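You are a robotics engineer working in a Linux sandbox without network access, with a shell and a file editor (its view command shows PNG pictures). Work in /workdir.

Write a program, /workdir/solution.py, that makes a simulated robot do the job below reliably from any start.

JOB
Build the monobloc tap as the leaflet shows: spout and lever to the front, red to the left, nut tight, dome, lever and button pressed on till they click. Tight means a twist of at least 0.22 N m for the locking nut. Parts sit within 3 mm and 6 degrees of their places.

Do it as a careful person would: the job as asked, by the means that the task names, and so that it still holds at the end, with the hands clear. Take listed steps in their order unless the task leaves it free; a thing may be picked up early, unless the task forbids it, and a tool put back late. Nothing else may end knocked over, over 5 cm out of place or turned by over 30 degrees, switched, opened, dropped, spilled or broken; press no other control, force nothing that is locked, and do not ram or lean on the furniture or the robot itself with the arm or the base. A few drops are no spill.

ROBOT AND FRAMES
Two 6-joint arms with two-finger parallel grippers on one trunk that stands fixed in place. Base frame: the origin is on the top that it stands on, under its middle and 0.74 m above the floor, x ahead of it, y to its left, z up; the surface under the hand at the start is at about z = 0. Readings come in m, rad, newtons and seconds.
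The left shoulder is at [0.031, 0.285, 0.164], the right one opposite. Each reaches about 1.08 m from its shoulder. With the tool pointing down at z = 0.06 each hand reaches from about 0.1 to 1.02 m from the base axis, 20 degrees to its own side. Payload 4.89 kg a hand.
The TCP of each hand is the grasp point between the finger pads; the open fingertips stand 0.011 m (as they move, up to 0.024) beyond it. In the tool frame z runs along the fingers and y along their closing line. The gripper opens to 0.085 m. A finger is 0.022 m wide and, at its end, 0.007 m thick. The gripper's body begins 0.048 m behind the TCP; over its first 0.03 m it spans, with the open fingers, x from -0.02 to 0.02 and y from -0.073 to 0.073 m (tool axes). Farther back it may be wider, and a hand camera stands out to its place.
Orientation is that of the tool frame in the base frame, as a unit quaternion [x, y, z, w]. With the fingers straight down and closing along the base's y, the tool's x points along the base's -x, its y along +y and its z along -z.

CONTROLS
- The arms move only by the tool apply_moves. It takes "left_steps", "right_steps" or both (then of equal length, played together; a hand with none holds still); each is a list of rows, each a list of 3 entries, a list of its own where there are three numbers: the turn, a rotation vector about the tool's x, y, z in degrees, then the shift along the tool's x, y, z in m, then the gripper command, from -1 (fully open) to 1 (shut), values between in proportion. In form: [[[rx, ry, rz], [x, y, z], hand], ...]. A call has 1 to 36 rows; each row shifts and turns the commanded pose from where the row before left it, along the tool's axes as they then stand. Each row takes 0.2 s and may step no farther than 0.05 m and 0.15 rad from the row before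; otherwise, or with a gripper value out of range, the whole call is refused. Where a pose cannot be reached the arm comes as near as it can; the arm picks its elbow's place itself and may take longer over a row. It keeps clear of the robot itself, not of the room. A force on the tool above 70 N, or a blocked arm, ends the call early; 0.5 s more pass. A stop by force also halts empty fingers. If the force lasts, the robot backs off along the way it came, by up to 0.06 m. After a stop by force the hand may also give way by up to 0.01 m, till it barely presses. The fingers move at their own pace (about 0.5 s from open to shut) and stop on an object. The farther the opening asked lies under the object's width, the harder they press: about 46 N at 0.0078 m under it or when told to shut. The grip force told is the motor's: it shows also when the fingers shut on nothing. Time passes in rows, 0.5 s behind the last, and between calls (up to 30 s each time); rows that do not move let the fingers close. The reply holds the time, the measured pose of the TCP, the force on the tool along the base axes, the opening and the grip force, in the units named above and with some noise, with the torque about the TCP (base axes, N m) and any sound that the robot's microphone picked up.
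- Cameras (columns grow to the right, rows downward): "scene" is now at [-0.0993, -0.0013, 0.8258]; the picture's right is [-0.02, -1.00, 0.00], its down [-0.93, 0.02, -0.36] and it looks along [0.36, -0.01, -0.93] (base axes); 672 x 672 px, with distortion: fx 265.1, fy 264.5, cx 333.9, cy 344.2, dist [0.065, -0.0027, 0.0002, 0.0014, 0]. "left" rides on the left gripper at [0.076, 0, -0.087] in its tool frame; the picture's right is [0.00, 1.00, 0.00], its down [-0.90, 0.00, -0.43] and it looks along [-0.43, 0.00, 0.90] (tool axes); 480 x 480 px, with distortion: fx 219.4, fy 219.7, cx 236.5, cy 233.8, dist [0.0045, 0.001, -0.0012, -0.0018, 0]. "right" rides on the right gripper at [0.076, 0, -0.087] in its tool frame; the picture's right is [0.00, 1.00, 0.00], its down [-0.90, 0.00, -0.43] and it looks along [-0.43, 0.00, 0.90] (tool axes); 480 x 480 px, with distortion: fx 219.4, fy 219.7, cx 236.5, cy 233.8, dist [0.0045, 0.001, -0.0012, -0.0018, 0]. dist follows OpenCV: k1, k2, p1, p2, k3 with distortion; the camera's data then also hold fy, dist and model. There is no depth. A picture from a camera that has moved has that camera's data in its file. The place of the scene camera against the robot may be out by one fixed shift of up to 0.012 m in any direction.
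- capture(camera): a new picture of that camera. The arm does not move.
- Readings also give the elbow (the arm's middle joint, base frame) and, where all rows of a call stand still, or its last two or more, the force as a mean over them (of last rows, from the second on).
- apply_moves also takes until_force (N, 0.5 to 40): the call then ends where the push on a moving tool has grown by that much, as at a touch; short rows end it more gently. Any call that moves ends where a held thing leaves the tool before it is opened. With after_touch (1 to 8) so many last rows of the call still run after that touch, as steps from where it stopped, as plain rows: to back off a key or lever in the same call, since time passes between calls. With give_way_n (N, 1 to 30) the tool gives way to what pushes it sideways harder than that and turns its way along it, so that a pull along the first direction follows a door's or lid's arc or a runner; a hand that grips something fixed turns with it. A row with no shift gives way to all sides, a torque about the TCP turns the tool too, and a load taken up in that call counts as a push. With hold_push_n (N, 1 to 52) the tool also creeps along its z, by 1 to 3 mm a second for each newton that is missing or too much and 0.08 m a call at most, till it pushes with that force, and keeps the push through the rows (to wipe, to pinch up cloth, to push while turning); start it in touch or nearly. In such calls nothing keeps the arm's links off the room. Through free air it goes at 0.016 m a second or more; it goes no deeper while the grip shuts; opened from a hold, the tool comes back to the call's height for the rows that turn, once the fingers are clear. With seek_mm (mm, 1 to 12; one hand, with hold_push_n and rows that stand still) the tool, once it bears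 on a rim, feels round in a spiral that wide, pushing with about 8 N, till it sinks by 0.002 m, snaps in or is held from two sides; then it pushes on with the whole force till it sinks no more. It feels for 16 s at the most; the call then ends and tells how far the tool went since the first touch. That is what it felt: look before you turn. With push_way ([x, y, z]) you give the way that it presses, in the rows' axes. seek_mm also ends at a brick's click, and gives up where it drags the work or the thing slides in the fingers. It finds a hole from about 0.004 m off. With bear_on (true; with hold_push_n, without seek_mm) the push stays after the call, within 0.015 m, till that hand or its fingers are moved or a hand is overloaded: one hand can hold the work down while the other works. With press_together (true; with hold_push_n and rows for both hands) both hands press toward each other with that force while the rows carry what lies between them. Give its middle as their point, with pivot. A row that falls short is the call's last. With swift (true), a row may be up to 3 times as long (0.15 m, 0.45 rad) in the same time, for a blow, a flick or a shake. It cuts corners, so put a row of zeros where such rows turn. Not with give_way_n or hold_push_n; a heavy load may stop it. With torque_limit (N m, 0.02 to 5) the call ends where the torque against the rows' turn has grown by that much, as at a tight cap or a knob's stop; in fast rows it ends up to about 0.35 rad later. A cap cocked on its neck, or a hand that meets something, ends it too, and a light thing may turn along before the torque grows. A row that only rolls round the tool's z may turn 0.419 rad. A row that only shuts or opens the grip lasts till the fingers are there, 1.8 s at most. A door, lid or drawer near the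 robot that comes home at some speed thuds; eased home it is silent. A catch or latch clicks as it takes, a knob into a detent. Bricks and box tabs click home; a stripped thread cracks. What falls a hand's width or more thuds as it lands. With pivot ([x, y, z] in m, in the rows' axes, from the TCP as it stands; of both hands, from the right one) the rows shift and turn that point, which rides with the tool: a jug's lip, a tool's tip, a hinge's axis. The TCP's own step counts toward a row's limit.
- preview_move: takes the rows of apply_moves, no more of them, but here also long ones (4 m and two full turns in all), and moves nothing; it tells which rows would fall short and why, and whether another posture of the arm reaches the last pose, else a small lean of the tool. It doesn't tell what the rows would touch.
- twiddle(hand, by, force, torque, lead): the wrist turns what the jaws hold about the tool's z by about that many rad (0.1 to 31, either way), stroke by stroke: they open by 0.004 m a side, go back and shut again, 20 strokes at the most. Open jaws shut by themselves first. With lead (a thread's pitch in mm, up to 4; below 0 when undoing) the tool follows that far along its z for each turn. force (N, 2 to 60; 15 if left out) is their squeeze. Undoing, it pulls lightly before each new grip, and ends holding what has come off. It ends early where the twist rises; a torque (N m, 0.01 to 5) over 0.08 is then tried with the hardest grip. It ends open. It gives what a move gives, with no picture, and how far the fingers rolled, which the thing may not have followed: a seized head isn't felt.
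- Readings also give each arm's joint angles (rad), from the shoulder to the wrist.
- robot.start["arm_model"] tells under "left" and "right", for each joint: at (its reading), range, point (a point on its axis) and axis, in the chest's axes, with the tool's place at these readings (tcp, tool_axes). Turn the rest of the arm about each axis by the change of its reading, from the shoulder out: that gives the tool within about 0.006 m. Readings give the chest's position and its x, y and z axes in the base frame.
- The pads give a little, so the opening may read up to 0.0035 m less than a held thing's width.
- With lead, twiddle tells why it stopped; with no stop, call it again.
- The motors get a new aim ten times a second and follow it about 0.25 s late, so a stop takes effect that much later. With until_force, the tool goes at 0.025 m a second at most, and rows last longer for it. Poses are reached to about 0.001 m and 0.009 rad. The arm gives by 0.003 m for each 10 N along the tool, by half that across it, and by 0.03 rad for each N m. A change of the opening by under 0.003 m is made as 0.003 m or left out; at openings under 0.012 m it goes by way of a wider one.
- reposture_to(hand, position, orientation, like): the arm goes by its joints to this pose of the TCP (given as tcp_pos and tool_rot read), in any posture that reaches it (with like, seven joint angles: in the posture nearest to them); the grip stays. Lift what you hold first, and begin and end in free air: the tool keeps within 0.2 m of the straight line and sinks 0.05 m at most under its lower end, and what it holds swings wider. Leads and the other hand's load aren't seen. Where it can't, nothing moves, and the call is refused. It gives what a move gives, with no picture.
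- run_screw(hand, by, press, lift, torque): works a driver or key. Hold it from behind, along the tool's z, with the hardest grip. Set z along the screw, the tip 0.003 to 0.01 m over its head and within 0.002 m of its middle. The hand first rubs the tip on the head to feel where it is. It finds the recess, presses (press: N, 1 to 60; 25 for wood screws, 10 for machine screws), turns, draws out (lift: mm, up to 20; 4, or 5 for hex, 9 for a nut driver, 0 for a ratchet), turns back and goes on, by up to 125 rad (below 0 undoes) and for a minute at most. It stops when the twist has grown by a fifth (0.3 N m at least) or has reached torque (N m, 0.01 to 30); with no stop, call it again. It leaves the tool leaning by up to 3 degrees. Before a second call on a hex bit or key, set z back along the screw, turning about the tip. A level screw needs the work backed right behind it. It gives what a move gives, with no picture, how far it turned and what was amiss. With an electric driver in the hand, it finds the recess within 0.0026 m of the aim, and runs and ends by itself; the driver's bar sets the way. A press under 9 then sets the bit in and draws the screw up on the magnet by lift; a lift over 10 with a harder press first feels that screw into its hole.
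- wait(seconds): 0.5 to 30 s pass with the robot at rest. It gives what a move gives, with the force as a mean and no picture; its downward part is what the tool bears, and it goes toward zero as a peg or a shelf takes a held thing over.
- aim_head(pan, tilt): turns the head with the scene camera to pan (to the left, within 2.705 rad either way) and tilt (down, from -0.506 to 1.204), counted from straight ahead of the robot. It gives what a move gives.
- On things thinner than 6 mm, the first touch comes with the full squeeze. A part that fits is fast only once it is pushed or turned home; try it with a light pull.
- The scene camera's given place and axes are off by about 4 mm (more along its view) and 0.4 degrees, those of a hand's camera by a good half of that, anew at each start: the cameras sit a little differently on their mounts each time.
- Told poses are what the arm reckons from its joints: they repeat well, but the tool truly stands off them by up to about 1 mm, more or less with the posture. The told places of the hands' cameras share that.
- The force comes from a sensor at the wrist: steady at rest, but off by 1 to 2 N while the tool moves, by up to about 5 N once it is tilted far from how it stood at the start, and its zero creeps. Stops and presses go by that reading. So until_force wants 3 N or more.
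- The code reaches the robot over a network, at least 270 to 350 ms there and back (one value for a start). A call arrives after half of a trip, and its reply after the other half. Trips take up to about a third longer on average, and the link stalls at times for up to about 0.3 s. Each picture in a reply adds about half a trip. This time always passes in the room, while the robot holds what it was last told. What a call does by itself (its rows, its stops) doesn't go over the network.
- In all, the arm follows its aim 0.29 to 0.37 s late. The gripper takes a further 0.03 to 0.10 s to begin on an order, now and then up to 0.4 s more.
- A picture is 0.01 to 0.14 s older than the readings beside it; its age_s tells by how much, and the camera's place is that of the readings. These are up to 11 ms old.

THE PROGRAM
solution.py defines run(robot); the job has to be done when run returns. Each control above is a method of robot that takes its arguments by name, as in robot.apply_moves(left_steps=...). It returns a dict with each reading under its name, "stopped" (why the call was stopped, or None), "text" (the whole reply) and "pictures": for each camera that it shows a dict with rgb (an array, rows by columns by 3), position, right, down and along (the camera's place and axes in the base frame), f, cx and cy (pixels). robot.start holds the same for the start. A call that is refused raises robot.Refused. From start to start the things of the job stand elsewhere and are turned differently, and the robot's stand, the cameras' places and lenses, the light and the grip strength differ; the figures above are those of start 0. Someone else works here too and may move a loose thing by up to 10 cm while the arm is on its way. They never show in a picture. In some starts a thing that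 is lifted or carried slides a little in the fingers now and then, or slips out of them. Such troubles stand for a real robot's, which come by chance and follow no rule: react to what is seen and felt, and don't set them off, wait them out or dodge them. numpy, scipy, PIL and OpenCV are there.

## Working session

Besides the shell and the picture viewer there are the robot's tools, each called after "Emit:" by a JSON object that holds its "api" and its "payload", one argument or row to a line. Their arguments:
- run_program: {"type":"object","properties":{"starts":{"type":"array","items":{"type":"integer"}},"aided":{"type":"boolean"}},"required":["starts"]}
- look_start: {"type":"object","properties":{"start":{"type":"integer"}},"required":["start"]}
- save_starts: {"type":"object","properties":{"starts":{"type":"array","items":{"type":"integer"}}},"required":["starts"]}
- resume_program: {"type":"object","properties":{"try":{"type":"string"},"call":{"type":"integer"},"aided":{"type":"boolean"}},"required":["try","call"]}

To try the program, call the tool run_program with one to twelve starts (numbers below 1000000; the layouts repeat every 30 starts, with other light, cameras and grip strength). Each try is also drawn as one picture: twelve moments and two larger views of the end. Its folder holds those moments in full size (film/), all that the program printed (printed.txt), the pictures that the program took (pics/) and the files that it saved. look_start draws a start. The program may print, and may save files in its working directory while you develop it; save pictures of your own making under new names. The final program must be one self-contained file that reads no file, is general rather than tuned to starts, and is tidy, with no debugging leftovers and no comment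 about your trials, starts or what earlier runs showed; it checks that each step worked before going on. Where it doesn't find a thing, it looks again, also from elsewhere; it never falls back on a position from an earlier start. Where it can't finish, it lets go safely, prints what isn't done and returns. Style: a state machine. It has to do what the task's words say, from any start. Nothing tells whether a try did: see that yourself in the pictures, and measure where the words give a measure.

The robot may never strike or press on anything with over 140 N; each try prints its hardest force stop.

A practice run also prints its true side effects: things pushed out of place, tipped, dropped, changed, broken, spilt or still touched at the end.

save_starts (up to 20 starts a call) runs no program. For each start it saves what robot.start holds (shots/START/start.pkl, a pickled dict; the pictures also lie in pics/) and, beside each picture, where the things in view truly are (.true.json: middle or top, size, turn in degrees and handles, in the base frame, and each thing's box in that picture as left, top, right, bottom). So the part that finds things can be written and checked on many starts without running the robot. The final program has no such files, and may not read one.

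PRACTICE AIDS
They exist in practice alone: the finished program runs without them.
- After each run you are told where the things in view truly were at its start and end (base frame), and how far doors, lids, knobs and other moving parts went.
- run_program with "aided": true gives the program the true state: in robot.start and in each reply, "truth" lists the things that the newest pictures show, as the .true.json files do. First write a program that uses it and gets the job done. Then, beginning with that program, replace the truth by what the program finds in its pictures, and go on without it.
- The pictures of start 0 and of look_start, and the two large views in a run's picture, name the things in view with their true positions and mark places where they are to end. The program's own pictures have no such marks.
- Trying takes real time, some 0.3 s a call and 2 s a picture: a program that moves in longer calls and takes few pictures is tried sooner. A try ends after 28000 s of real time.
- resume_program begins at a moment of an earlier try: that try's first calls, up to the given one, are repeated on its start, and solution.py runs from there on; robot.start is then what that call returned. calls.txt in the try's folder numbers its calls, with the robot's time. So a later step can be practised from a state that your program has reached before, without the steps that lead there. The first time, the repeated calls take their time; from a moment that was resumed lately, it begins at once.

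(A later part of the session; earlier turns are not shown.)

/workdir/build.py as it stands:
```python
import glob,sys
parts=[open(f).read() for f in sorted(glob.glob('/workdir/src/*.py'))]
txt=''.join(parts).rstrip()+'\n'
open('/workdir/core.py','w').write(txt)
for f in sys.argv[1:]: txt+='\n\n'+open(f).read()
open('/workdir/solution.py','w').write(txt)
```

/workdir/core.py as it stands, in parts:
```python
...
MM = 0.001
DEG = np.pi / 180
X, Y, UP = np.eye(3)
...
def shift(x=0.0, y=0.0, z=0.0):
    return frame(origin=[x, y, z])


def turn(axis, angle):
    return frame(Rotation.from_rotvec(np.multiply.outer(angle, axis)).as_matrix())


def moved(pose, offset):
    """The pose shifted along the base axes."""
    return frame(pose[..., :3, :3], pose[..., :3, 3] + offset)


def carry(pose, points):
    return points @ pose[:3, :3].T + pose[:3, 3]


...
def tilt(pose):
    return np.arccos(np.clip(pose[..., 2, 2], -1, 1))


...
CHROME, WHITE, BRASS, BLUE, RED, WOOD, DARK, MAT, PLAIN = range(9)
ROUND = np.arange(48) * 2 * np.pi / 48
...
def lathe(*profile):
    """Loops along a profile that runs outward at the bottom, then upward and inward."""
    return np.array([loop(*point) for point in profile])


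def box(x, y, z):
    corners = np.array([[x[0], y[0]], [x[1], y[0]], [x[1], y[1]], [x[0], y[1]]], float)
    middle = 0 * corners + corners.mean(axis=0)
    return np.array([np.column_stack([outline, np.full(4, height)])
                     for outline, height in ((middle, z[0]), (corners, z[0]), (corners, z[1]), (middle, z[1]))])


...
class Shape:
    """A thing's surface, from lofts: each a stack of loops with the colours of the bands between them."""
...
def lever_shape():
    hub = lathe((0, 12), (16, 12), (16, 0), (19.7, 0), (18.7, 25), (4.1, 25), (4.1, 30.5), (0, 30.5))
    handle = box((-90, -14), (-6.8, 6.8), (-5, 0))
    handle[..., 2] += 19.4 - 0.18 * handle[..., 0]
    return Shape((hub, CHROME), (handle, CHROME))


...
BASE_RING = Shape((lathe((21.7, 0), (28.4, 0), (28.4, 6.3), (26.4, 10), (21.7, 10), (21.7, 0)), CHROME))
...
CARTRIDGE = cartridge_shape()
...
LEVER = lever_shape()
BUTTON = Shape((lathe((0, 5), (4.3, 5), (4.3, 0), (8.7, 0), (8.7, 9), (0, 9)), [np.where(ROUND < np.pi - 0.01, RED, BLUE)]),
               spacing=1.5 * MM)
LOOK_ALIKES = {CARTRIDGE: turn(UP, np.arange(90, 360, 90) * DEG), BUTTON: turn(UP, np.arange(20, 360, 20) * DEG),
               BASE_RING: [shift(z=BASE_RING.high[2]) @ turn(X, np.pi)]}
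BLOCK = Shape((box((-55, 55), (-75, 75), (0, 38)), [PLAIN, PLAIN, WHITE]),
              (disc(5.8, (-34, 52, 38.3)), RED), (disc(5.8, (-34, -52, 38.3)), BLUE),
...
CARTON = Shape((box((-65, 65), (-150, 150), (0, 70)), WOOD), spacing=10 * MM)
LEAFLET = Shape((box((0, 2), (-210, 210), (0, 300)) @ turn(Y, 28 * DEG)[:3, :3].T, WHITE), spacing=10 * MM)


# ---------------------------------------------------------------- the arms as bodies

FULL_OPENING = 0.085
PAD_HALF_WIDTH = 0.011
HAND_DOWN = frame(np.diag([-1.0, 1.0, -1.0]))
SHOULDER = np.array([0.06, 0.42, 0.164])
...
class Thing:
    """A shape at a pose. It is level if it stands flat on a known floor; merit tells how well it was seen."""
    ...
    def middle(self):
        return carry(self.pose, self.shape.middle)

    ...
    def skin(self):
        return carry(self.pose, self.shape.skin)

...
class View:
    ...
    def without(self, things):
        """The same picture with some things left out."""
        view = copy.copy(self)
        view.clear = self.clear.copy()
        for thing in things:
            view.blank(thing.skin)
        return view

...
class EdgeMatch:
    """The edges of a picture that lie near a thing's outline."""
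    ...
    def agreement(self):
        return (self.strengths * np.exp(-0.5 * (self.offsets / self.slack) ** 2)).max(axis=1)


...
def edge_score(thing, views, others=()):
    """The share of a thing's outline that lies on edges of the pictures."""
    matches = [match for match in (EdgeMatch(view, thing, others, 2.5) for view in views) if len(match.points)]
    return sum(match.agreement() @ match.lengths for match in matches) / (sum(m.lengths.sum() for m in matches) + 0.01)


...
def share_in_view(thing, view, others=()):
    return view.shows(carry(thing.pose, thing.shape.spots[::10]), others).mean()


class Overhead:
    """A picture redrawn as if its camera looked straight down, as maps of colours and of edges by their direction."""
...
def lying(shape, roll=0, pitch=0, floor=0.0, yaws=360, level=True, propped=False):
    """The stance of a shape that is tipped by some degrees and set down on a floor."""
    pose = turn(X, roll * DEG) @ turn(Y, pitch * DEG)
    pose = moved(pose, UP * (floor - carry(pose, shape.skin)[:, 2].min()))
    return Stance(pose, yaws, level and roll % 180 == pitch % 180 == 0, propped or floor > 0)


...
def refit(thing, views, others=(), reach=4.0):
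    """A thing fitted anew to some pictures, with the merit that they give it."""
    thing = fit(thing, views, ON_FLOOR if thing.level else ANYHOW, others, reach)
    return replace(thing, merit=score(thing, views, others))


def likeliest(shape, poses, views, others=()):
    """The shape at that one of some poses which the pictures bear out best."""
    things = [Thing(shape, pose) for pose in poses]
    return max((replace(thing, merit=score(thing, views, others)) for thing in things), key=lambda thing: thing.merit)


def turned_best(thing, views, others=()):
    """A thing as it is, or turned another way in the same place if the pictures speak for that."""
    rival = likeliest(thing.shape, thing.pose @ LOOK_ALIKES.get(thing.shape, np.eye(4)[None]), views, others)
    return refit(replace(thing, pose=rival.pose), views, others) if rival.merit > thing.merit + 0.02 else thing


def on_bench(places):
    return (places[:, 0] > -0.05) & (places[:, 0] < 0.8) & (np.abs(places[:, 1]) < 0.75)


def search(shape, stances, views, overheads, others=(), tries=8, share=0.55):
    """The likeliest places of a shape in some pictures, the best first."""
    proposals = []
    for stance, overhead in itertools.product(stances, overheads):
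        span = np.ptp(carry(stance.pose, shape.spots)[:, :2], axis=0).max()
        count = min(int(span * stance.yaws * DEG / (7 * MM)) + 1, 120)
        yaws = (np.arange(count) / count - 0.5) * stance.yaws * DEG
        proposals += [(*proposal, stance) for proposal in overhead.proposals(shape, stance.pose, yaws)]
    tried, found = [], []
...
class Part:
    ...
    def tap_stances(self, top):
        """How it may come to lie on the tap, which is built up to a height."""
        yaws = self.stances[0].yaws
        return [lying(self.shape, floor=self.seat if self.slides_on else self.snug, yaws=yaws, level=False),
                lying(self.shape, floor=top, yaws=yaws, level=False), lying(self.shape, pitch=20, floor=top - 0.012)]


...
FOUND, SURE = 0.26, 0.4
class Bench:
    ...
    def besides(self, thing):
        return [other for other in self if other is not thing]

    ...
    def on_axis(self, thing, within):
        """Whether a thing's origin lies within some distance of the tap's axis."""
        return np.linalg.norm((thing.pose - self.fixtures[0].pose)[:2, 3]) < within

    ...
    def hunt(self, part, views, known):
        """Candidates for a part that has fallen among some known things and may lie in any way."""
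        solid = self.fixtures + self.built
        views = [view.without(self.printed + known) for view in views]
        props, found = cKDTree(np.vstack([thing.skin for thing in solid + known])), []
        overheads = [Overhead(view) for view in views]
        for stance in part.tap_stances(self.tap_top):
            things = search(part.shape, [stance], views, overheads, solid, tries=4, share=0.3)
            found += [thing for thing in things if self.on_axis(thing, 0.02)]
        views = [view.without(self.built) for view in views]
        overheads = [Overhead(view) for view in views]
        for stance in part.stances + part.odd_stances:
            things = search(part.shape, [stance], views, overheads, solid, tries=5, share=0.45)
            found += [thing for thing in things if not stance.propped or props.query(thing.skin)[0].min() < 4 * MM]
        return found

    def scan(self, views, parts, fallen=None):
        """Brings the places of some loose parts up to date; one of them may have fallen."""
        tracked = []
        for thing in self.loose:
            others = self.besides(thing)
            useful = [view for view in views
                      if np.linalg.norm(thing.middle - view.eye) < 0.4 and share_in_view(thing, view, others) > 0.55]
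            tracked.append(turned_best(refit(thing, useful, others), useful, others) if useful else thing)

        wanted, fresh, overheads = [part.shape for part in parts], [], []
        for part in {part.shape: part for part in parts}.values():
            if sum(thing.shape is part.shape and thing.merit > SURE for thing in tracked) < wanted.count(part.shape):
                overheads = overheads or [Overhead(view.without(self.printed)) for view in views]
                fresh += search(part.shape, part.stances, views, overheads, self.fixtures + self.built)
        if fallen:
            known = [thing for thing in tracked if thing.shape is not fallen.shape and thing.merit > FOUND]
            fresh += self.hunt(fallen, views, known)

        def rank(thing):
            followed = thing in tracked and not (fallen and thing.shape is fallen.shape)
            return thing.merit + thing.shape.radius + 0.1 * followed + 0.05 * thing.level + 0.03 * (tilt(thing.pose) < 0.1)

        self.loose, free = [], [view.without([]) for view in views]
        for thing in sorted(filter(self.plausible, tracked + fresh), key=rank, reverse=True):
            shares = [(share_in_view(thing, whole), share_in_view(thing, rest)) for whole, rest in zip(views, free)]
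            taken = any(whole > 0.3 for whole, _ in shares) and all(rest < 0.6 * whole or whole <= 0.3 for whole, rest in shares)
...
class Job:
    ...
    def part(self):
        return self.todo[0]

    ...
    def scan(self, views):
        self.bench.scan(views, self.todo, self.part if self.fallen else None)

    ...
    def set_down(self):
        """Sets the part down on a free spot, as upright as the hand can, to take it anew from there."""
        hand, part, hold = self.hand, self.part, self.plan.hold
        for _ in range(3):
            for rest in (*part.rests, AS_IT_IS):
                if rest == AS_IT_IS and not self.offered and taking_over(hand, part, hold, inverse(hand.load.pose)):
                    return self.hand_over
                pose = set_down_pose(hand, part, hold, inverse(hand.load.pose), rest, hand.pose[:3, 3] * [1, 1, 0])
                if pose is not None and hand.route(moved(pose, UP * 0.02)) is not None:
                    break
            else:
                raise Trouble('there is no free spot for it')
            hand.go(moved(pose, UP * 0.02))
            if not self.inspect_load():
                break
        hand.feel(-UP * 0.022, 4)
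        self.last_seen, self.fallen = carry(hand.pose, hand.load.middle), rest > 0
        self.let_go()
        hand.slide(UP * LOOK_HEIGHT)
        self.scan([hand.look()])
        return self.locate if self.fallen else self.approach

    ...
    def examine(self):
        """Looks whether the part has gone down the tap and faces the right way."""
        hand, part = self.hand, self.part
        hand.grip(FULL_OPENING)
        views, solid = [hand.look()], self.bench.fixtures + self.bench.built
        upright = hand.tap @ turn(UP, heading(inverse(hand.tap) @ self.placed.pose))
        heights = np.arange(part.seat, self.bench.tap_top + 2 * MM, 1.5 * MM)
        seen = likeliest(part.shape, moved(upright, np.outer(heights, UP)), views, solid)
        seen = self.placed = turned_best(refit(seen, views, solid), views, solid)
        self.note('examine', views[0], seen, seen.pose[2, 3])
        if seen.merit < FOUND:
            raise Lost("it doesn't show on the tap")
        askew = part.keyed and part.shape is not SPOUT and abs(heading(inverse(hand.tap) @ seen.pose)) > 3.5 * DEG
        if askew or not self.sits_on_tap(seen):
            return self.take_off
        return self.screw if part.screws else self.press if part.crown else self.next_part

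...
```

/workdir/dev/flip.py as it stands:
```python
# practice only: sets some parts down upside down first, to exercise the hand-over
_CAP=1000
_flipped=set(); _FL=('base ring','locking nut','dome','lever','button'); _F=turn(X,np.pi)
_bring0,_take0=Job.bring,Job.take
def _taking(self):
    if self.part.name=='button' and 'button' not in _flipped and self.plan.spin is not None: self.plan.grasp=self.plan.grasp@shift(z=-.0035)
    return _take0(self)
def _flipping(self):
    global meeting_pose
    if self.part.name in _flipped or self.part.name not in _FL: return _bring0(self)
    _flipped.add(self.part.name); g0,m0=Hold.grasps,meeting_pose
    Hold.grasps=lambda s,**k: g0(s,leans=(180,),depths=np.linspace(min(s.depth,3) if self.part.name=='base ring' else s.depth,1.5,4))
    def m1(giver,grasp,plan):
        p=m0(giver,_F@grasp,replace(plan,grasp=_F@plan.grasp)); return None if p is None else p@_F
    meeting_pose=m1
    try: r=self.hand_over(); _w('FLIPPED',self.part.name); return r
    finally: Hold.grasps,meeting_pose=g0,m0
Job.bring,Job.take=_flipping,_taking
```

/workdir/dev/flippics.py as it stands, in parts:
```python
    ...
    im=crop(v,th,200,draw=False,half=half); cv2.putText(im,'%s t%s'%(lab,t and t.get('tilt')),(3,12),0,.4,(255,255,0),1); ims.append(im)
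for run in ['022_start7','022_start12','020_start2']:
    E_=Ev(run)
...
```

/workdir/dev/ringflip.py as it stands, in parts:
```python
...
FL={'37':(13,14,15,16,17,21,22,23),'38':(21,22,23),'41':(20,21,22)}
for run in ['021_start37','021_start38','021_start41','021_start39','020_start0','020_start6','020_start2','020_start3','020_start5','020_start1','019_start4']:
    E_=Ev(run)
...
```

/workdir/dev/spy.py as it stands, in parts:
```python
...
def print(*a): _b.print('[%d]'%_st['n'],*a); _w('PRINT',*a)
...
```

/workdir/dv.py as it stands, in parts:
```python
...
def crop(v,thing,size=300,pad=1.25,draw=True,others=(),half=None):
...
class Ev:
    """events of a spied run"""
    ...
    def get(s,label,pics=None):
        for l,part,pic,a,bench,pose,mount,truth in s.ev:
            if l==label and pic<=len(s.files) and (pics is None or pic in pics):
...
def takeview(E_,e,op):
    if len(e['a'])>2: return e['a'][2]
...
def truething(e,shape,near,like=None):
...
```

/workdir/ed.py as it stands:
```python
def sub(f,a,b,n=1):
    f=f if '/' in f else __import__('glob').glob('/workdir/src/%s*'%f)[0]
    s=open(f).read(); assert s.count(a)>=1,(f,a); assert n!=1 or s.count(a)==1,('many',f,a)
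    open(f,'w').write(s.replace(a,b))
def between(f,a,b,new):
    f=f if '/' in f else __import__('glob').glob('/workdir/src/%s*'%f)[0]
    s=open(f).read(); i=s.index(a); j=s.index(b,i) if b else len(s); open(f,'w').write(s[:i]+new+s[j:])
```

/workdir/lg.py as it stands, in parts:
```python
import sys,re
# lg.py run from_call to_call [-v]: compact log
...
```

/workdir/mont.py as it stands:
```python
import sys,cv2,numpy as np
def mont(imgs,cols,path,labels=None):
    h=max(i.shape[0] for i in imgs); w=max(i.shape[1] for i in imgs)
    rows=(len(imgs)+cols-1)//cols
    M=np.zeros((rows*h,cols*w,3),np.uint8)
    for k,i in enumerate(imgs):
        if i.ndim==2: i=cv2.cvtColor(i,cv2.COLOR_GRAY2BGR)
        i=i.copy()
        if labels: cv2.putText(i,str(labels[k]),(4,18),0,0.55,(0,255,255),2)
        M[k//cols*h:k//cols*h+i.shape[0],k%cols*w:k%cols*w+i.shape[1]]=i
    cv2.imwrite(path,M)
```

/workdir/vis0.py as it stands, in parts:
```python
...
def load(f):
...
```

View /tmp/m.png

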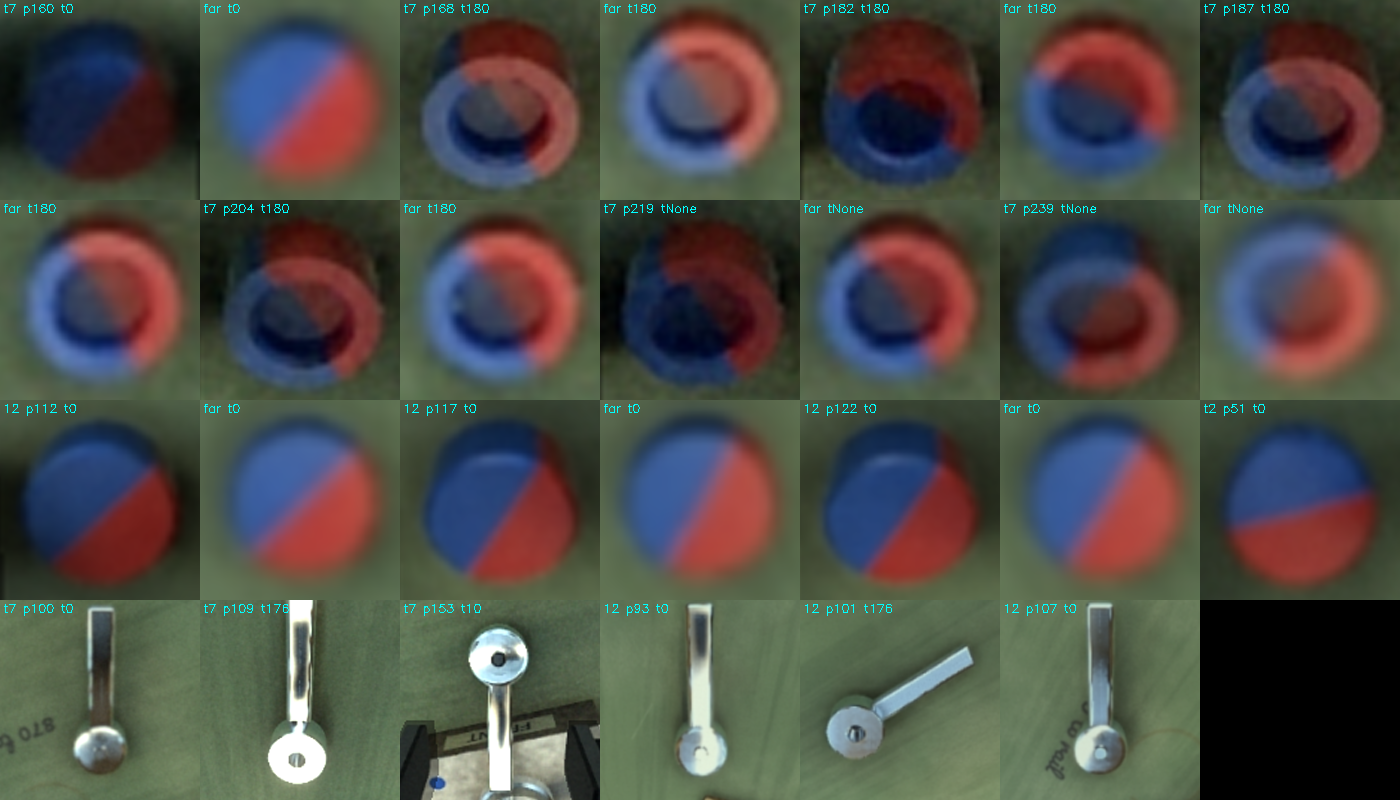

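```bash
cd /workdir && cat > dev/fitunder.py <<'E'
from dv import *
def btn(r,d): return Shape((lathe((0,d),(r,d),(r,0),(8.7,0),(8.7,9),(0,9)),[np.where(ROUND<np.pi-.01,RED,BLUE)]),spacing=1.5*MM)
def lev(a,d,n,R=19.7):
    hub=lathe((0,d),(a,d,n),(a,0,n),(R,0),(18.7,25),(4.1,25),(4.1,30.5),(0,30.5))
    handle=box((-90,-14),(-6.8,6.8),(-5,0)); handle[...,2]+=19.4-.18*handle[...,0]
    return Shape((hub,CHROME),(handle,CHROME))
B=[];L=[]
for run in ['022_start7','022_start12']:
    E_=Ev(run)
    for e in E_.get('take'):
        th=e['a'][1]
        if e['part']=='button' and run[-1]=='7' and e['pic'] in(168,182,187,204,219,239):
            B.append((th.pose@shift(z=.009)@turn(Y,np.pi),[e['a'][2]]+[s['a'][0][0] for s in E_.get('scan',[e['pic']-1])]))
        if e['part']=='lever':
            t=truething(e,LEVER,th.middle)
            if t and t.get('tilt',0)>170:
                p=turn(UP,(t['yaw']+90)*DEG)@lying(LEVER,pitch=176).pose; 
                V=[e['a'][2]]+[s['a'][0][0] for s in E_.get('scan',[e['pic']-1])]
                c=[moved(turn(UP,y)@p,(np.array(t['centre'])-carry(turn(UP,y)@p,LEVER.middle))*[1,1,0]) for y in(0,np.pi)]
                L.append((likeliest(LEVER,c,V).pose,V))
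print(len(B),len(L))
for r in(4.3,4.8,5.3,5.8):
    print(r,*['d%.1f %.2f'%(d,np.mean([refit(Thing(btn(r,d),p),V).merit for p,V in B])) for d in(2,3,4,5)])
for a,n in((4.5,4),(5.2,4),(6,4),(5,0),(6,0)):
    print(a,n,*['d%.0f %.2f'%(d,np.mean([refit(Thing(lev(a,d,n),p,False),V).merit for p,V in L[:4]])) for d in(8,12,16)])
ims=[]
for p,V in L[:3]:
    t=refit(Thing(lev(5.2,12,4),p,False),V); print(tilt(t.pose)/DEG,t.skin[:,2].min(),t.merit)
    for v in V: ims.append(crop(v,Thing(BUTTON,t.pose),240,draw=False,half=60 if v is V[0] else 35))
ims2=[crop(v,refit(Thing(lev(5.2,12,4),p,False),V),240) for p,V in L[:3] for v in V]
cv2.imwrite('/tmp/m.png',np.vstack([np.hstack(ims),np.hstack(ims2)]))
E
./py dev/fitunder.py
```

```text
6 5
4.3 d2.0 0.47 d3.0 0.47 d4.0 0.47 d5.0 0.47
4.8 d2.0 0.49 d3.0 0.50 d4.0 0.50 d5.0 0.49
5.3 d2.0 0.53 d3.0 0.53 d4.0 0.53 d5.0 0.51
5.8 d2.0 0.55 d3.0 0.55 d4.0 0.55 d5.0 0.54
4.5 4 d8 0.70 d12 0.71 d16 0.72
5.2 4 d8 0.71 d12 0.72 d16 0.73
6 4 d8 0.71 d12 0.72 d16 0.72
5 0 d8 0.71 d12 0.72 d16 0.73
6 0 d8 0.74 d12 0.75 d16 0.75
175.86080070906718 0.001985903787392246 0.7264877079021824
176.01506359175335 0.0019022028743788562 0.7266219352060432
176.67367325201428 0.0019783455961175644 0.7089522832620124
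```

View /tmp/m.png

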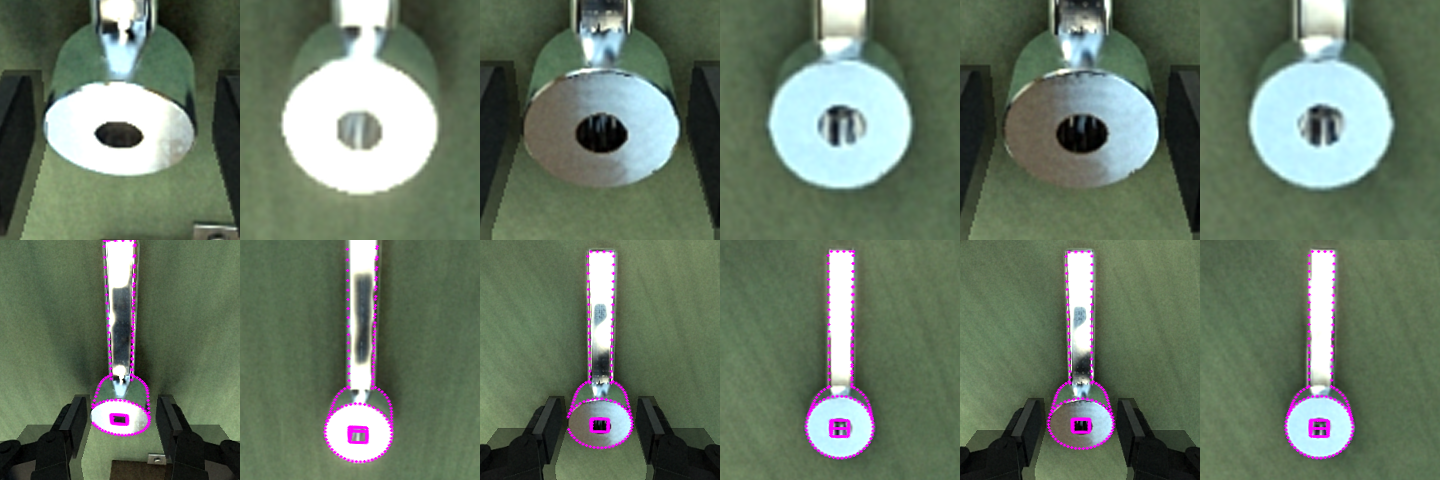

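```bash
cd /workdir && ./py - <<'E'
from ed import *
sub('15',"lathe((0, 12), (16, 12), (16, 0), (19.7, 0),","lathe((0, 14), (6.2, 14), (6.2, 0), (19.7, 0),")
sub('15',"lathe((0, 5), (4.3, 5), (4.3, 0), (8.7, 0),","lathe((0, 3.5), (5.6, 3.5), (5.6, 0), (8.7, 0),")
E
python3 build.py dev/spy.py dev/flip.py; cat > dev/btnflip.py <<'E'
from dv import *
RIM=Shape((lathe((5.6,.01),(5.6,0),(5.61,0)),RED),spacing=1.5*MM)
for run in ['022_start7','022_start12','020_start2','020_start0','020_start3','020_start5','020_start6','020_start1']:
    E_=Ev(run)
    for e in E_.get('take'):
        th=e['a'][1]
        if e['part'] not in('button',) or th.middle[2]>.1: continue
        t=truething(e,th.shape,th.middle); flipped=run=='022_start7' and e['pic'] in(168,182,187,204,219,239)
        far=[s['a'][0][0] for s in E_.get('scan',[e['pic']-1])]
        s='%s %d %s'%(run,e['pic'],'FLIP' if flipped else 'up  ')
        for V in([takeview(E_,e,.032)],far):
            up=refit(th,V); dn=refit(replace(th,pose=th.pose@shift(z=.009)@turn(Y,np.pi)),V)
            def ev(t):
                m=EdgeMatch(V[0],t,(),2.5); return ((m.agreement()-.3)@m.lengths)/MM
            s+=' | up %.2f dn %.2f e %.2f %.2f ev %.0f %.0f'%(up.merit,dn.merit,edge_score(up,V),edge_score(dn,V),ev(up),ev(dn))
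        print(s)
    for e in E_.get('take'):
        th=e['a'][1]
        if e['part']!='lever' or tilt(th.pose)>.1: continue
        t=truething(e,th.shape,th.middle); far=[s['a'][0][0] for s in E_.get('scan',[e['pic']-1])]
        s='%s %d lever t%s'%(run,e['pic'],t and t['tilt'])
        for V in([takeview(E_,e,.0535)],far):
            up=refit(th,V); dn=refit(Thing(LEVER,th.pose@turn(UP,np.pi)@lying(LEVER,pitch=176).pose,False),V)
            s+=' | up %.2f dn %.2f t%.0f'%(up.merit,dn.merit,tilt(dn.pose)/DEG)
        print(s)
E
./py dev/btnflip.py
```

```text
022_start7 160 up   | up 0.40 dn 0.24 e 0.44 0.28 ev 17 -0 | up 0.62 dn 0.43 e 0.70 0.46 ev 47 29
022_start7 168 FLIP | up 0.47 dn 0.52 e 0.57 0.62 ev 31 49 | up 0.58 dn 0.60 e 0.73 0.70 ev 50 65
022_start7 182 FLIP | up 0.38 dn 0.48 e 0.43 0.51 ev 17 34 | up 0.60 dn 0.61 e 0.67 0.68 ev 43 64
022_start7 187 FLIP | up 0.45 dn 0.50 e 0.50 0.56 ev 24 41 | up 0.61 dn 0.62 e 0.72 0.71 ev 48 66
022_start7 204 FLIP | up 0.44 dn 0.49 e 0.49 0.55 ev 22 40 | up 0.60 dn 0.62 e 0.71 0.70 ev 48 66
022_start7 219 FLIP | up 0.39 dn 0.43 e 0.43 0.45 ev 16 25 | up 0.61 dn 0.63 e 0.70 0.71 ev 46 67
022_start7 239 FLIP | up 0.38 dn 0.44 e 0.46 0.49 ev 19 31 | up 0.48 dn 0.53 e 0.59 0.61 ev 35 52
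022_start7 101 lever t0 | up 0.62 dn 0.46 t171 | up 0.61 dn 0.64 t173
022_start7 116 lever t176 | up 0.50 dn 0.73 t177 | up 0.59 dn 0.78 t175
022_start7 123 lever t176 | up 0.49 dn 0.71 t176 | up 0.61 dn 0.76 t175
022_start7 145 lever t176 | up 0.42 dn 0.61 t176 | up 0.51 dn 0.81 t175
022_start7 154 lever t10 | up 0.48 dn 0.52 t177 | up 0.64 dn 0.70 t167
022_start12 112 up   | up 0.61 dn 0.36 e 0.65 0.41 ev 40 19 | up 0.60 dn 0.43 e 0.69 0.47 ev 45 30
022_start12 117 up   | up 0.59 dn 0.36 e 0.62 0.40 ev 36 17 | up 0.64 dn 0.45 e 0.73 0.49 ev 49 33
022_start12 122 up   | up 0.59 dn 0.36 e 0.62 0.40 ev 36 17 | up 0.64 dn 0.45 e 0.72 0.49 ev 49 32
022_start12 94 lever t0 | up 0.61 dn 0.60 t168 | up 0.60 dn 0.67 t168
022_start12 108 lever t0 | up 0.61 dn 0.44 t175 | up 0.70 dn 0.64 t169
020_start2 51 up   | up 0.52 dn 0.31 e 0.57 0.33 ev 31 8 | up 0.56 dn 0.40 e 0.66 0.45 ev 41 26
020_start2 57 up   | up 0.42 dn 0.26 e 0.46 0.30 ev 19 3 | up 0.62 dn 0.43 e 0.70 0.47 ev 47 29
020_start2 44 lever t0 | up 0.57 dn 0.48 t174 | up 0.53 dn 0.54 t173
020_start0 63 up   | up 0.00 dn 0.00 e 0.02 0.02 ev -21 -30 | up 0.60 dn 0.44 e 0.70 0.50 ev 44 31
020_start0 66 up   | up 0.04 dn 0.03 e 0.15 0.12 ev -10 -18 | up 0.61 dn 0.44 e 0.71 0.50 ev 45 32
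020_start0 69 up   | up 0.04 dn 0.03 e 0.13 0.11 ev -11 -19 | up 0.60 dn 0.43 e 0.70 0.49 ev 44 31
020_start0 72 up   | up 0.05 dn 0.03 e 0.17 0.13 ev -8 -17 | up 0.61 dn 0.44 e 0.71 0.50 ev 45 32
020_start0 75 up   | up 0.04 dn 0.03 e 0.16 0.12 ev -9 -17 | up 0.61 dn 0.44 e 0.71 0.50 ev 45 32
020_start0 78 up   | up 0.04 dn 0.03 e 0.15 0.11 ev -10 -19 | up 0.60 dn 0.43 e 0.71 0.50 ev 44 31
020_start0 81 up   | up 0.04 dn 0.03 e 0.16 0.12 ev -9 -17 | up 0.60 dn 0.43 e 0.70 0.50 ev 44 31
020_start0 84 up   | up 0.04 dn 0.03 e 0.14 0.11 ev -10 -18 | up 0.61 dn 0.44 e 0.71 0.50 ev 45 32
020_start0 87 up   | up 0.04 dn 0.03 e 0.15 0.11 ev -10 -19 | up 0.61 dn 0.43 e 0.71 0.50 ev 45 32
020_start0 90 up   | up 0.04 dn 0.00 e 0.14 0.01 ev -10 -30 | up 0.60 dn 0.43 e 0.71 0.50 ev 45 32
020_start0 93 up   | up 0.04 dn 0.03 e 0.16 0.12 ev -9 -18 | up 0.61 dn 0.44 e 0.71 0.50 ev 45 32
020_start0 96 up   | up 0.04 dn 0.03 e 0.14 0.10 ev -10 -20 | up 0.62 dn 0.44 e 0.72 0.51 ev 46 33
020_start0 99 up   | up 0.04 dn 0.03 e 0.14 0.11 ev -11 -19 | up 0.61 dn 0.43 e 0.70 0.49 ev 44 31
020_start0 102 up   | up 0.04 dn 0.03 e 0.14 0.11 ev -11 -20 | up 0.61 dn 0.44 e 0.71 0.50 ev 45 32
020_start0 105 up   | up 0.04 dn 0.03 e 0.15 0.12 ev -10 -18 | up 0.60 dn 0.43 e 0.71 0.50 ev 45 32
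020_start0 108 up   | up 0.04 dn 0.03 e 0.15 0.12 ev -10 -18 | up 0.60 dn 0.43 e 0.70 0.49 ev 44 31
020_start0 111 up   | up 0.04 dn 0.03 e 0.15 0.12 ev -10 -18 | up 0.61 dn 0.44 e 0.72 0.50 ev 46 33
020_start0 114 up   | up 0.04 dn 0.03 e 0.15 0.13 ev -9 -17 | up 0.59 dn 0.42 e 0.70 0.49 ev 43 30
020_start0 117 up   | up 0.04 dn 0.03 e 0.15 0.12 ev -9 -18 | up 0.61 dn 0.44 e 0.71 0.50 ev 45 32
020_start0 120 up   | up 0.00 dn 0.00 e 0.01 0.02 ev -21 -30 | up 0.61 dn 0.44 e 0.71 0.50 ev 45 32
020_start0 123 up   | up 0.04 dn 0.03 e 0.15 0.11 ev -10 -18 | up 0.59 dn 0.43 e 0.69 0.49 ev 43 31
020_start0 126 up   | up 0.02 dn 0.02 e 0.09 0.07 ev -15 -23 | up 0.60 dn 0.43 e 0.71 0.49 ev 45 31
020_start0 129 up   | up 0.04 dn 0.03 e 0.16 0.12 ev -9 -18 | up 0.60 dn 0.44 e 0.71 0.50 ev 45 32
020_start0 132 up   | up 0.04 dn 0.02 e 0.13 0.09 ev -11 -21 | up 0.61 dn 0.44 e 0.71 0.50 ev 45 32
020_start0 135 up   | up 0.04 dn 0.03 e 0.16 0.12 ev -9 -17 | up 0.60 dn 0.43 e 0.70 0.49 ev 43 30
020_start0 138 up   | up 0.05 dn 0.03 e 0.17 0.12 ev -8 -17 | up 0.60 dn 0.43 e 0.70 0.49 ev 44 31
020_start0 141 up   | up 0.04 dn 0.03 e 0.15 0.11 ev -10 -19 | up 0.59 dn 0.43 e 0.69 0.49 ev 43 30
020_start0 144 up   | up 0.04 dn 0.03 e 0.13 0.10 ev -11 -20 | up 0.59 dn 0.43 e 0.69 0.49 ev 43 31
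020_start0 147 up   | up 0.04 dn 0.03 e 0.14 0.11 ev -10 -19 | up 0.61 dn 0.44 e 0.71 0.50 ev 45 32
020_start0 150 up   | up 0.04 dn 0.03 e 0.15 0.11 ev -10 -19 | up 0.62 dn 0.45 e 0.73 0.51 ev 47 34
020_start0 153 up   | up 0.02 dn 0.02 e 0.09 0.07 ev -15 -24 | up 0.60 dn 0.43 e 0.71 0.50 ev 45 32
020_start0 156 up   | up 0.04 dn 0.03 e 0.15 0.12 ev -10 -18 | up 0.60 dn 0.43 e 0.70 0.49 ev 44 31
020_start0 159 up   | up 0.04 dn 0.03 e 0.13 0.10 ev -11 -19 | up 0.60 dn 0.43 e 0.70 0.49 ev 44 31
020_start0 162 up   | up 0.04 dn 0.03 e 0.14 0.11 ev -10 -19 | up 0.59 dn 0.42 e 0.69 0.49 ev 43 30
020_start0 165 up   | up 0.04 dn 0.03 e 0.14 0.11 ev -11 -19 | up 0.61 dn 0.44 e 0.71 0.50 ev 45 32
020_start0 59 lever t0 | up 0.60 dn 0.29 t175 | up 0.52 dn 0.59 t172
020_start3 122 up   | up 0.55 dn 0.34 e 0.60 0.39 ev 34 16 | up 0.64 dn 0.45 e 0.75 0.50 ev 51 34
020_start3 118 lever t0 | up 0.68 dn 0.40 t175 | up 0.60 dn 0.63 t175
020_start5 56 up   | up 0.38 dn 0.24 e 0.46 0.31 ev 20 4 | up 0.61 dn 0.43 e 0.72 0.48 ev 48 31
020_start5 52 lever t0 | up 0.62 dn 0.41 t175 | up 0.61 dn 0.63 t173
020_start6 49 up   | up 0.57 dn 0.40 e 0.64 0.44 ev 39 25 | up 0.64 dn 0.45 e 0.71 0.49 ev 48 33
020_start6 54 up   | up 0.59 dn 0.37 e 0.64 0.41 ev 37 18 | up 0.64 dn 0.45 e 0.72 0.49 ev 49 33
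020_start6 45 lever t0 | up 0.69 dn 0.56 t172 | up 0.74 dn 0.71 t172
020_start1 49 up   | up 0.46 dn 0.29 e 0.55 0.35 ev 30 10 | up 0.59 dn 0.38 e 0.67 0.43 ev 43 24
020_start1 54 up   | up 0.57 dn 0.37 e 0.66 0.43 ev 40 22 | up 0.59 dn 0.42 e 0.71 0.48 ev 47 32
020_start1 45 lever t0 | up 0.60 dn 0.59 t169 | up 0.61 dn 0.69 t164
```

```bash
cd /workdir && ./py lg.py 022_start12 222 258 -v | cut -c1-150 | grep -v "^  #2[34][0-9] .*w85"; ./py lg.py 022_start7 224 238 -v | cut -c1-150;  ./py lg.py 022_start7 270 286 -v | cut -c1-150; ./py lg.py 022_start12 522 531 -v | cut -c1-150
```

```text
  #222 t522  l2  -> 278.6 -34.4 228.9 F[-0.1, -0.2, 0.1] w0.0
== approach locking nut #222 cpu62
  #223 t525  l9  -> 283.1 105.4 149.7 F[0.4, -0.4, 0.1] w45.6
== take locking nut #224 cpu62
  #225 t531  l22 {'until_force': 7} -> 283.5 105.0 39.8 F[0.4, -0.2, 1.0] w45.6
TAKE nut(283.1 105.2 13.7 y-30.2 t0.1 m0.71) nut(281.3 102.5 13.7 y-28.8 t0.1 m0.01) pic53 TRUE(333 86 13 y-1 t0)
  #227 t533  l5  -> 283.2 105.2 149.9 F[0.7, -0.6, 0.0] w45.6
== approach locking nut #227 cpu62
  #228 t535  l1  -> 283.3 105.1 149.7 F[0.7, -0.7, -0.2] w45.6
== approach locking nut #229 cpu63
  #230 t538  l2  -> 332.1 85.9 148.9 F[0.0, -0.2, 0.3] w45.6
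== take locking nut #231 cpu63
  #232 t544  l22 {'until_force': 7} -> 332.5 85.7 39.0 F[0.0, 0.1, 1.0] w45.6
TAKE nut(332.2 85.9 13.0 y29.5 t0.0 m0.71) nut(332.8 85.3 13.1 y29.1 t0.0 m0.61) pic56 TRUE(333 86 13 y-1 t0)
  #234 t546  l1  -> 332.5 85.7 39.0 F[0.4, 0.3, 1.4] w45.6
  #235 t547  l1  -> 332.6 85.6 40.0 F[0.0, -0.3, 1.0] w45.6
  #236 t548  l2  -> 332.6 84.7 40.0 F[0.1, -1.0, 3.4] w31.6
  #237 t550  l3  -> 332.9 85.3 59.7 F[0.4, -0.4, -0.8] w31.6
== hand_over locking nut #237 cpu63
  #238 t553  l15  -> 335.9 157.5 206.9 F[0.7, 0.1, -0.5] w22.4 thud STOP8 the held thing left the tool; the commanded pose is now the
PRINT locking nut: it slipped out of the fingers
== recover locking nut #238 cpu63
  #239 t554  l2  -> 335.8 157.7 239.6 F[0.2, -0.4, 0.5] w22.4
== locate locking nut #239 cpu63
== approach locking nut #245 cpu69
  #246 t568  l3  -> 336.3 136.4 149.6 F[1.0, -0.7, 0.8] w45.2
== take locking nut #247 cpu69
  #248 t574  l22 {'until_force': 7} -> 336.3 135.9 40.1 F[0.5, -0.3, 1.6] w45.2
TAKE nut(336.9 136.3 13.1 y-10.9 t0.0 m0.71) nut(337.4 136.0 13.3 y-11.9 t0.1 m0.65) pic61 TRUE(338 136 13 y19 t0)
  #250 t576  l1  -> 336.3 135.9 40.2 F[0.3, -0.2, 1.4] w45.2
  #251 t577  l1  -> 337.6 136.1 40.1 F[0.3, -0.7, 0.9] w45.2
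  #252 t579  l2  -> 337.5 136.2 40.1 F[0.9, 0.2, 2.3] w31.6
  #253 t580  l3  -> 337.2 136.3 59.5 F[0.6, -0.3, -0.6] w31.6
== bring locking nut #253 cpu69
  #254 t583  l16  -> 337.5 136.2 195.8 F[0.6, -0.4, -0.2] w22.4 thud STOP7 the held thing left the tool; the commanded pose is now the
PRINT locking nut: it slipped out of the fingers
== recover locking nut #254 cpu70
  #255 t584  l2  -> 337.1 136.2 240.6 F[0.1, -0.2, -0.1] w22.4
== locate locking nut #255 cpu70
  #256 t587  l2  -> 278.7 169.7 221.3 F[0.5, 0.0, 0.5] w84.8
  #258 t591  l2  -> 310.9 151.6 152.5 F[0.4, -0.2, 1.0] w84.8
  #225 t556  r2  -> 343.0 -431.5 152.8 F[0.4, 0.3, 0.0] w85.2
  #227 t558  r4  -> 461.2 -502.0 155.7 F[0.0, 0.7, 0.3] w85.2
== approach locking nut #228 cpu94
  #229 t566  r3  -> 366.7 -446.5 141.7 F[0.4, -0.1, 0.4] w60.5
== take locking nut #230 cpu96
  #231 t568  r1  -> 369.3 -448.4 140.8 F[0.7, 0.8, 0.1] w60.5
  #232 t573  r22 {'until_force': 7} -> 369.0 -448.7 31.1 F[0.6, 0.1, 0.8] w60.5
TAKE nut(368.4 -448.1 13.5 y174.6 t179.9 m0.48) nut(368.5 -448.5 13.4 y174.7 t179.9 m0.41) pic60
  #234 t575  r2  -> 368.9 -448.6 31.0 F[0.5, 0.0, 1.0] w46.8
  #235 t576  r3  -> 368.9 -448.7 50.9 F[0.6, -0.2, -0.2] w46.8
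== set_down locking nut #235 cpu96
== hand_over locking nut #235 cpu98
  #236 t579  r16  -> 368.8 -445.4 55.9 F[1.7, -0.6, -0.7] w37.2  STOP1 the held thing left the tool; the commanded pose is now the
PRINT locking nut: it slipped out of the fingers
== recover locking nut #236 cpu98
  #237 t582  r8  -> 367.9 -444.8 240.1 F[-0.1, -0.6, -0.4] w37.2
== locate locking nut #237 cpu98
  #238 t584  r2  -> 313.7 -414.1 211.8 F[1.0, -0.1, -0.2] w85.2
  #271 t664  l5 {'until_force': 4} -> 340.4 239.6 21.9 F[0.7, 0.3, 1.0] w47.2  STOP5 force
  #272 t666  l2  -> 340.3 239.6 21.9 F[0.4, 0.2, 0.5] w60.5
  #273 t668  l5  -> 338.7 239.5 131.9 F[0.6, 0.2, -0.3] w60.5
== approach locking nut #274 cpu114
  #275 t670  l1  -> 340.1 238.8 149.8 F[0.7, 0.6, 0.0] w45.2
== take locking nut #276 cpu114
  #277 t672  l1  -> 341.2 238.8 149.7 F[0.5, 0.1, 0.0] w45.2
  #278 t677  l22 {'until_force': 7} -> 342.0 239.1 39.1 F[0.6, 0.3, 0.1] w45.2
TAKE nut(341.6 239.2 13.0 y-27.9 t0.0 m0.77) nut(342.2 239.3 13.4 y-27.2 t0.0 m0.59) pic71 TRUE(341 240 13 y-177 t0)
  #280 t679  l1  -> 342.1 239.1 39.2 F[0.7, 0.0, 0.6] w45.2
  #281 t680  l1  -> 341.7 239.3 40.5 F[0.5, 0.2, 0.0] w45.2
  #282 t681  l1  -> 341.8 239.3 40.5 F[0.6, -0.1, 0.2] w45.2
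  #283 t683  l2  -> 341.8 239.3 40.5 F[0.5, 0.0, 0.0] w31.6
  #284 t684  l3  -> 341.7 238.9 60.0 F[0.7, 0.3, -1.0] w31.6
== bring locking nut #284 cpu114
  #285 t687  l18  -> 339.9 238.9 220.0 F[0.4, -0.1, 0.4] w22.4 thud STOP8 the held thing left the tool; the commanded pose is now the
PRINT locking nut: it slipped out of the fingers
== recover locking nut #285 cpu115
  #286 t688  l1  -> 339.9 239.1 239.9 F[0.7, 0.2, -0.2] w22.4
== locate locking nut #286 cpu115
  #522 t1362  r1  -> 369.3 -331.9 139.5 F[1.5, -0.7, 0.4] w32.4
  #523 t1367  r22 {'until_force': 7} -> 369.6 -332.0 29.7 F[0.8, 0.0, 0.6] w32.4
TAKE button(370.0 -332.2 4.5 y31.7 t0.0 m0.64) button(370.4 -331.4 4.5 y32.2 t0.0 m0.59) pic117 TRUE(370 -333 5 y33 t0)
  #525 t1369  r1  -> 370.4 -332.0 29.7 F[0.8, 0.1, 0.9] w32.4
  #526 t1370  r1  -> 370.4 -332.0 29.7 F[0.7, 0.1, 0.9] w32.4
  #527 t1372  r1  -> 370.4 -332.0 29.7 F[0.8, 0.2, 0.8] w32.4
  #528 t1373  r2  -> 370.6 -332.2 29.2 F[1.3, 0.0, 2.1] w17.5
  #529 t1375  r3  -> 370.6 -331.9 49.4 F[1.4, -0.2, 0.2] w17.5
== hand_over button #529 cpu230
  #530 t1376  r14  -> 363.6 -312.6 118.4 F[0.9, -0.1, 0.8] w8.8  STOP4 the held thing left the tool; the commanded pose is now the
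PRINT button: it slipped out of the fingers
== recover button #530 cpu230
  #531 t1378  r5  -> 363.6 -312.4 240.0 F[1.4, -0.5, 0.1] w8.8
== locate button #531 cpu230
```

```bash
cd /workdir && tail -4 runs/022_start7/log.txt | cut -c1-120; ./py - <<'E'
from ed import *
sub('15',"""LOOK_ALIKES = {CARTRIDGE: turn(UP, np.arange(90, 360, 90) * DEG), BUTTON: turn(UP, np.arange(20, 360, 20) * DEG),
               BASE_RING: [shift(z=BASE_RING.high[2]) @ turn(X, np.pi)]}
""","")
sub('15',"""WHITE), spacing=10 * MM)
""","""WHITE), spacing=10 * MM)

# Yaws, in degrees, at which only its coloured marks tell a shape from itself.
LOOK_ALIKES = {CARTRIDGE: range(90, 360, 90), BUTTON: range(20, 360, 20)}
# Shapes that look much the same from below: the half turn that shows it, and the lead in merit that proves it.
UNDERSIDES = {BASE_RING: (shift(z=10 * MM) @ turn(X, np.pi), 0.05), LEVER: (shift(z=31 * MM) @ turn(X, np.pi), 0.11),
              BUTTON: (shift(z=9 * MM) @ turn(Y, np.pi), -0.08)}
""")
between('35',"def turned_best","def on_bench",'''def turned_best(thing, views, others=()):
    """A thing as it is, or turned about its axis if its coloured marks speak for that."""
    yaws = np.array(LOOK_ALIKES.get(thing.shape, ())) * DEG
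    rival = likeliest(thing.shape, thing.pose @ turn(UP, yaws), views, others) if len(yaws) else thing
    return refit(replace(thing, pose=rival.pose), views, others) if rival.merit > thing.merit + 0.02 else thing


def right_side_up(thing, views, others=()):
    """A thing as it is, or turned over if the pictures speak for that."""
    if thing.shape not in UNDERSIDES or thing.merit < 0.1 or abs(thing.pose[2, 2]) < 0.8:
        return thing
    half_turn, lead = UNDERSIDES[thing.shape]
    rival = refit(Thing(thing.shape, thing.pose @ half_turn, thing.level and thing.shape is not LEVER), views, others)
    upright, upside_down = (thing, rival) if thing.pose[2, 2] > 0 else (rival, thing)
    return upside_down if upside_down.merit > upright.merit + lead else upright


''')
between('40',"    def scan(self, views, parts, fallen=None):","        wanted, fresh",'''    def scan(self, views, parts, fallen=None):
        """Brings the places of some loose parts up to date; one of them may have fallen."""
        tracked = []
        for thing in self.loose:
            others = self.besides(thing)
            useful = [view for view in views
                      if np.linalg.norm(thing.middle - view.eye) < 0.4 and share_in_view(thing, view, others) > 0.55]
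            if useful:
                thing = turned_best(refit(thing, useful, others), useful, others)
            tracked.append(right_side_up(thing, useful, others) if useful and fallen and thing.shape is fallen.shape else thing)

''')
sub('40',"            fresh += self.hunt(fallen, views, known)\n","""            fresh = [thing for thing in fresh if thing.shape is not fallen.shape] + self.hunt(fallen, views, known)
""")
between('40',"        for stance in part.tap_stances(self.tap_top):","    def scan(",'''        for stance in part.tap_stances(self.tap_top):
            things = search(part.shape, [stance], views, overheads, solid, tries=4, share=0.3)
            found += [right_side_up(thing, views, solid) for thing in things if self.on_axis(thing, 0.02)]
        views = [view.without(self.built) for view in views]
        overheads = [Overhead(view) for view in views]
        for stance in part.stances + part.odd_stances:
            things = search(part.shape, [stance], views, overheads, solid, tries=5, share=0.45)
            found += [right_side_up(thing, views, solid) for thing in things
                      if thing.merit > FOUND and (not stance.propped or props.query(thing.skin)[0].min() < 4 * MM)]
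        return found

''')
sub('60',"        seen = self.placed = turned_best(refit(seen, views, solid), views, solid)\n","        seen = turned_best(refit(seen, views, solid), views, solid)\n        seen = self.placed = right_side_up(seen, views, solid) if self.troubles else seen\n")
sub('60',"self.last_seen, self.fallen = carry(hand.pose, hand.load.middle), rest > 0","self.last_seen, self.fallen = carry(hand.pose, hand.load.middle), rest > 0 or self.troubles > 0")
E
python3 build.py dev/spy.py dev/flip.py; cat dev/tfalse.py | head -40
```

```text
== recover button #939 cpu468
  #940 t2396  l2  -> 377.3 23.2 239.9 F[1.4, 0.4, -0.4] T[-0.08, 0.17, -0.01] w32.0  
  #941 t2399  l13  -> 357.6 560.1 362.6 F[1.4, 0.5, 0.1] T[-0.07, 0.15, 0.02] w84.8  
PRINT Not done: button
# true vs false merits of search over all stances, on scan pictures of spied runs
from dv import *
import multiprocessing as mp, collections
def work(job):
    run,pic=job
    E_=Ev(run); e=list(E_.get('scan',[pic]))[-1]; V=e['a'][0]; j=fakejob(e,'l'); solid=j.bench.fixtures+j.bench.built
    O=[Overhead(v.without([t for t in solid if t.shape in(LEAFLET,CARTON)])) for v in V]; out=[]
    for part in {p.shape:p for p in PARTS}.values():
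        for k,st in enumerate(part.stances+part.odd_stances):
            for t in search(part.shape,[st],V,O,solid,tries=3):
                near=min(e['truth'],key=lambda x:np.linalg.norm(np.array(x['centre'])-t.middle),default=None)
                d=np.linalg.norm(np.array(near['centre'])-t.middle) if near else 1
                same=d<.02 and SH.get(near['name']) is part.shape
                dt=abs(tilt(t.pose)/DEG-near.get('tilt',0)) if same else 0
                if part.shape is BEARING_RING: dt=min(dt,abs(180-dt))
                kind='true' if same and d<.006 and dt<10 else 'self' if same else 'part' if d<.06 and near['name'] in SH and SH[near['name']] not in(REST,CARTON,LEAFLET) else 'else'
                out.append((run,pic,part.name,k,kind,t.merit,edge_score(t,V,solid),t.pose,float(np.linalg.norm(t.middle-V[0].eye))))
    return out
if __name__=='__main__':
    jobs=[]
    for run in sorted(os.path.basename(r) for p in sys.argv[1:] for r in glob.glob('runs/%s*'%p)):
        pics=sorted({ev[2] for ev in pickle.load(open('runs/%s/events.pkl'%run,'rb')) if ev[0]=='scan' and len(ev[3][0])<=2})
        jobs+=[(run,p) for p in pics[:26]]
    cv2.setNumThreads(1)
    with mp.Pool(2) as P: R=[x for o in P.map(work,jobs) for x in o]
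    pickle.dump(R,open('/tmp/false.pkl','wb'))
    G=collections.defaultdict(list)
    for r in R: G[r[2],r[3],r[4]].append(r[5])
    for n,k in sorted({(r[2],r[3]) for r in R}):
        T=G[n,k,'true']
        print('%-18s %d'%(n,k),'true n%d '%len(T)+(str(np.percentile(T,[5,25,50]).round(2)) if T else ''),*['%s %s'%(c,np.sort(G[n,k,c])[::-1][:3].round(2)) for c in('self','part','else')])
```

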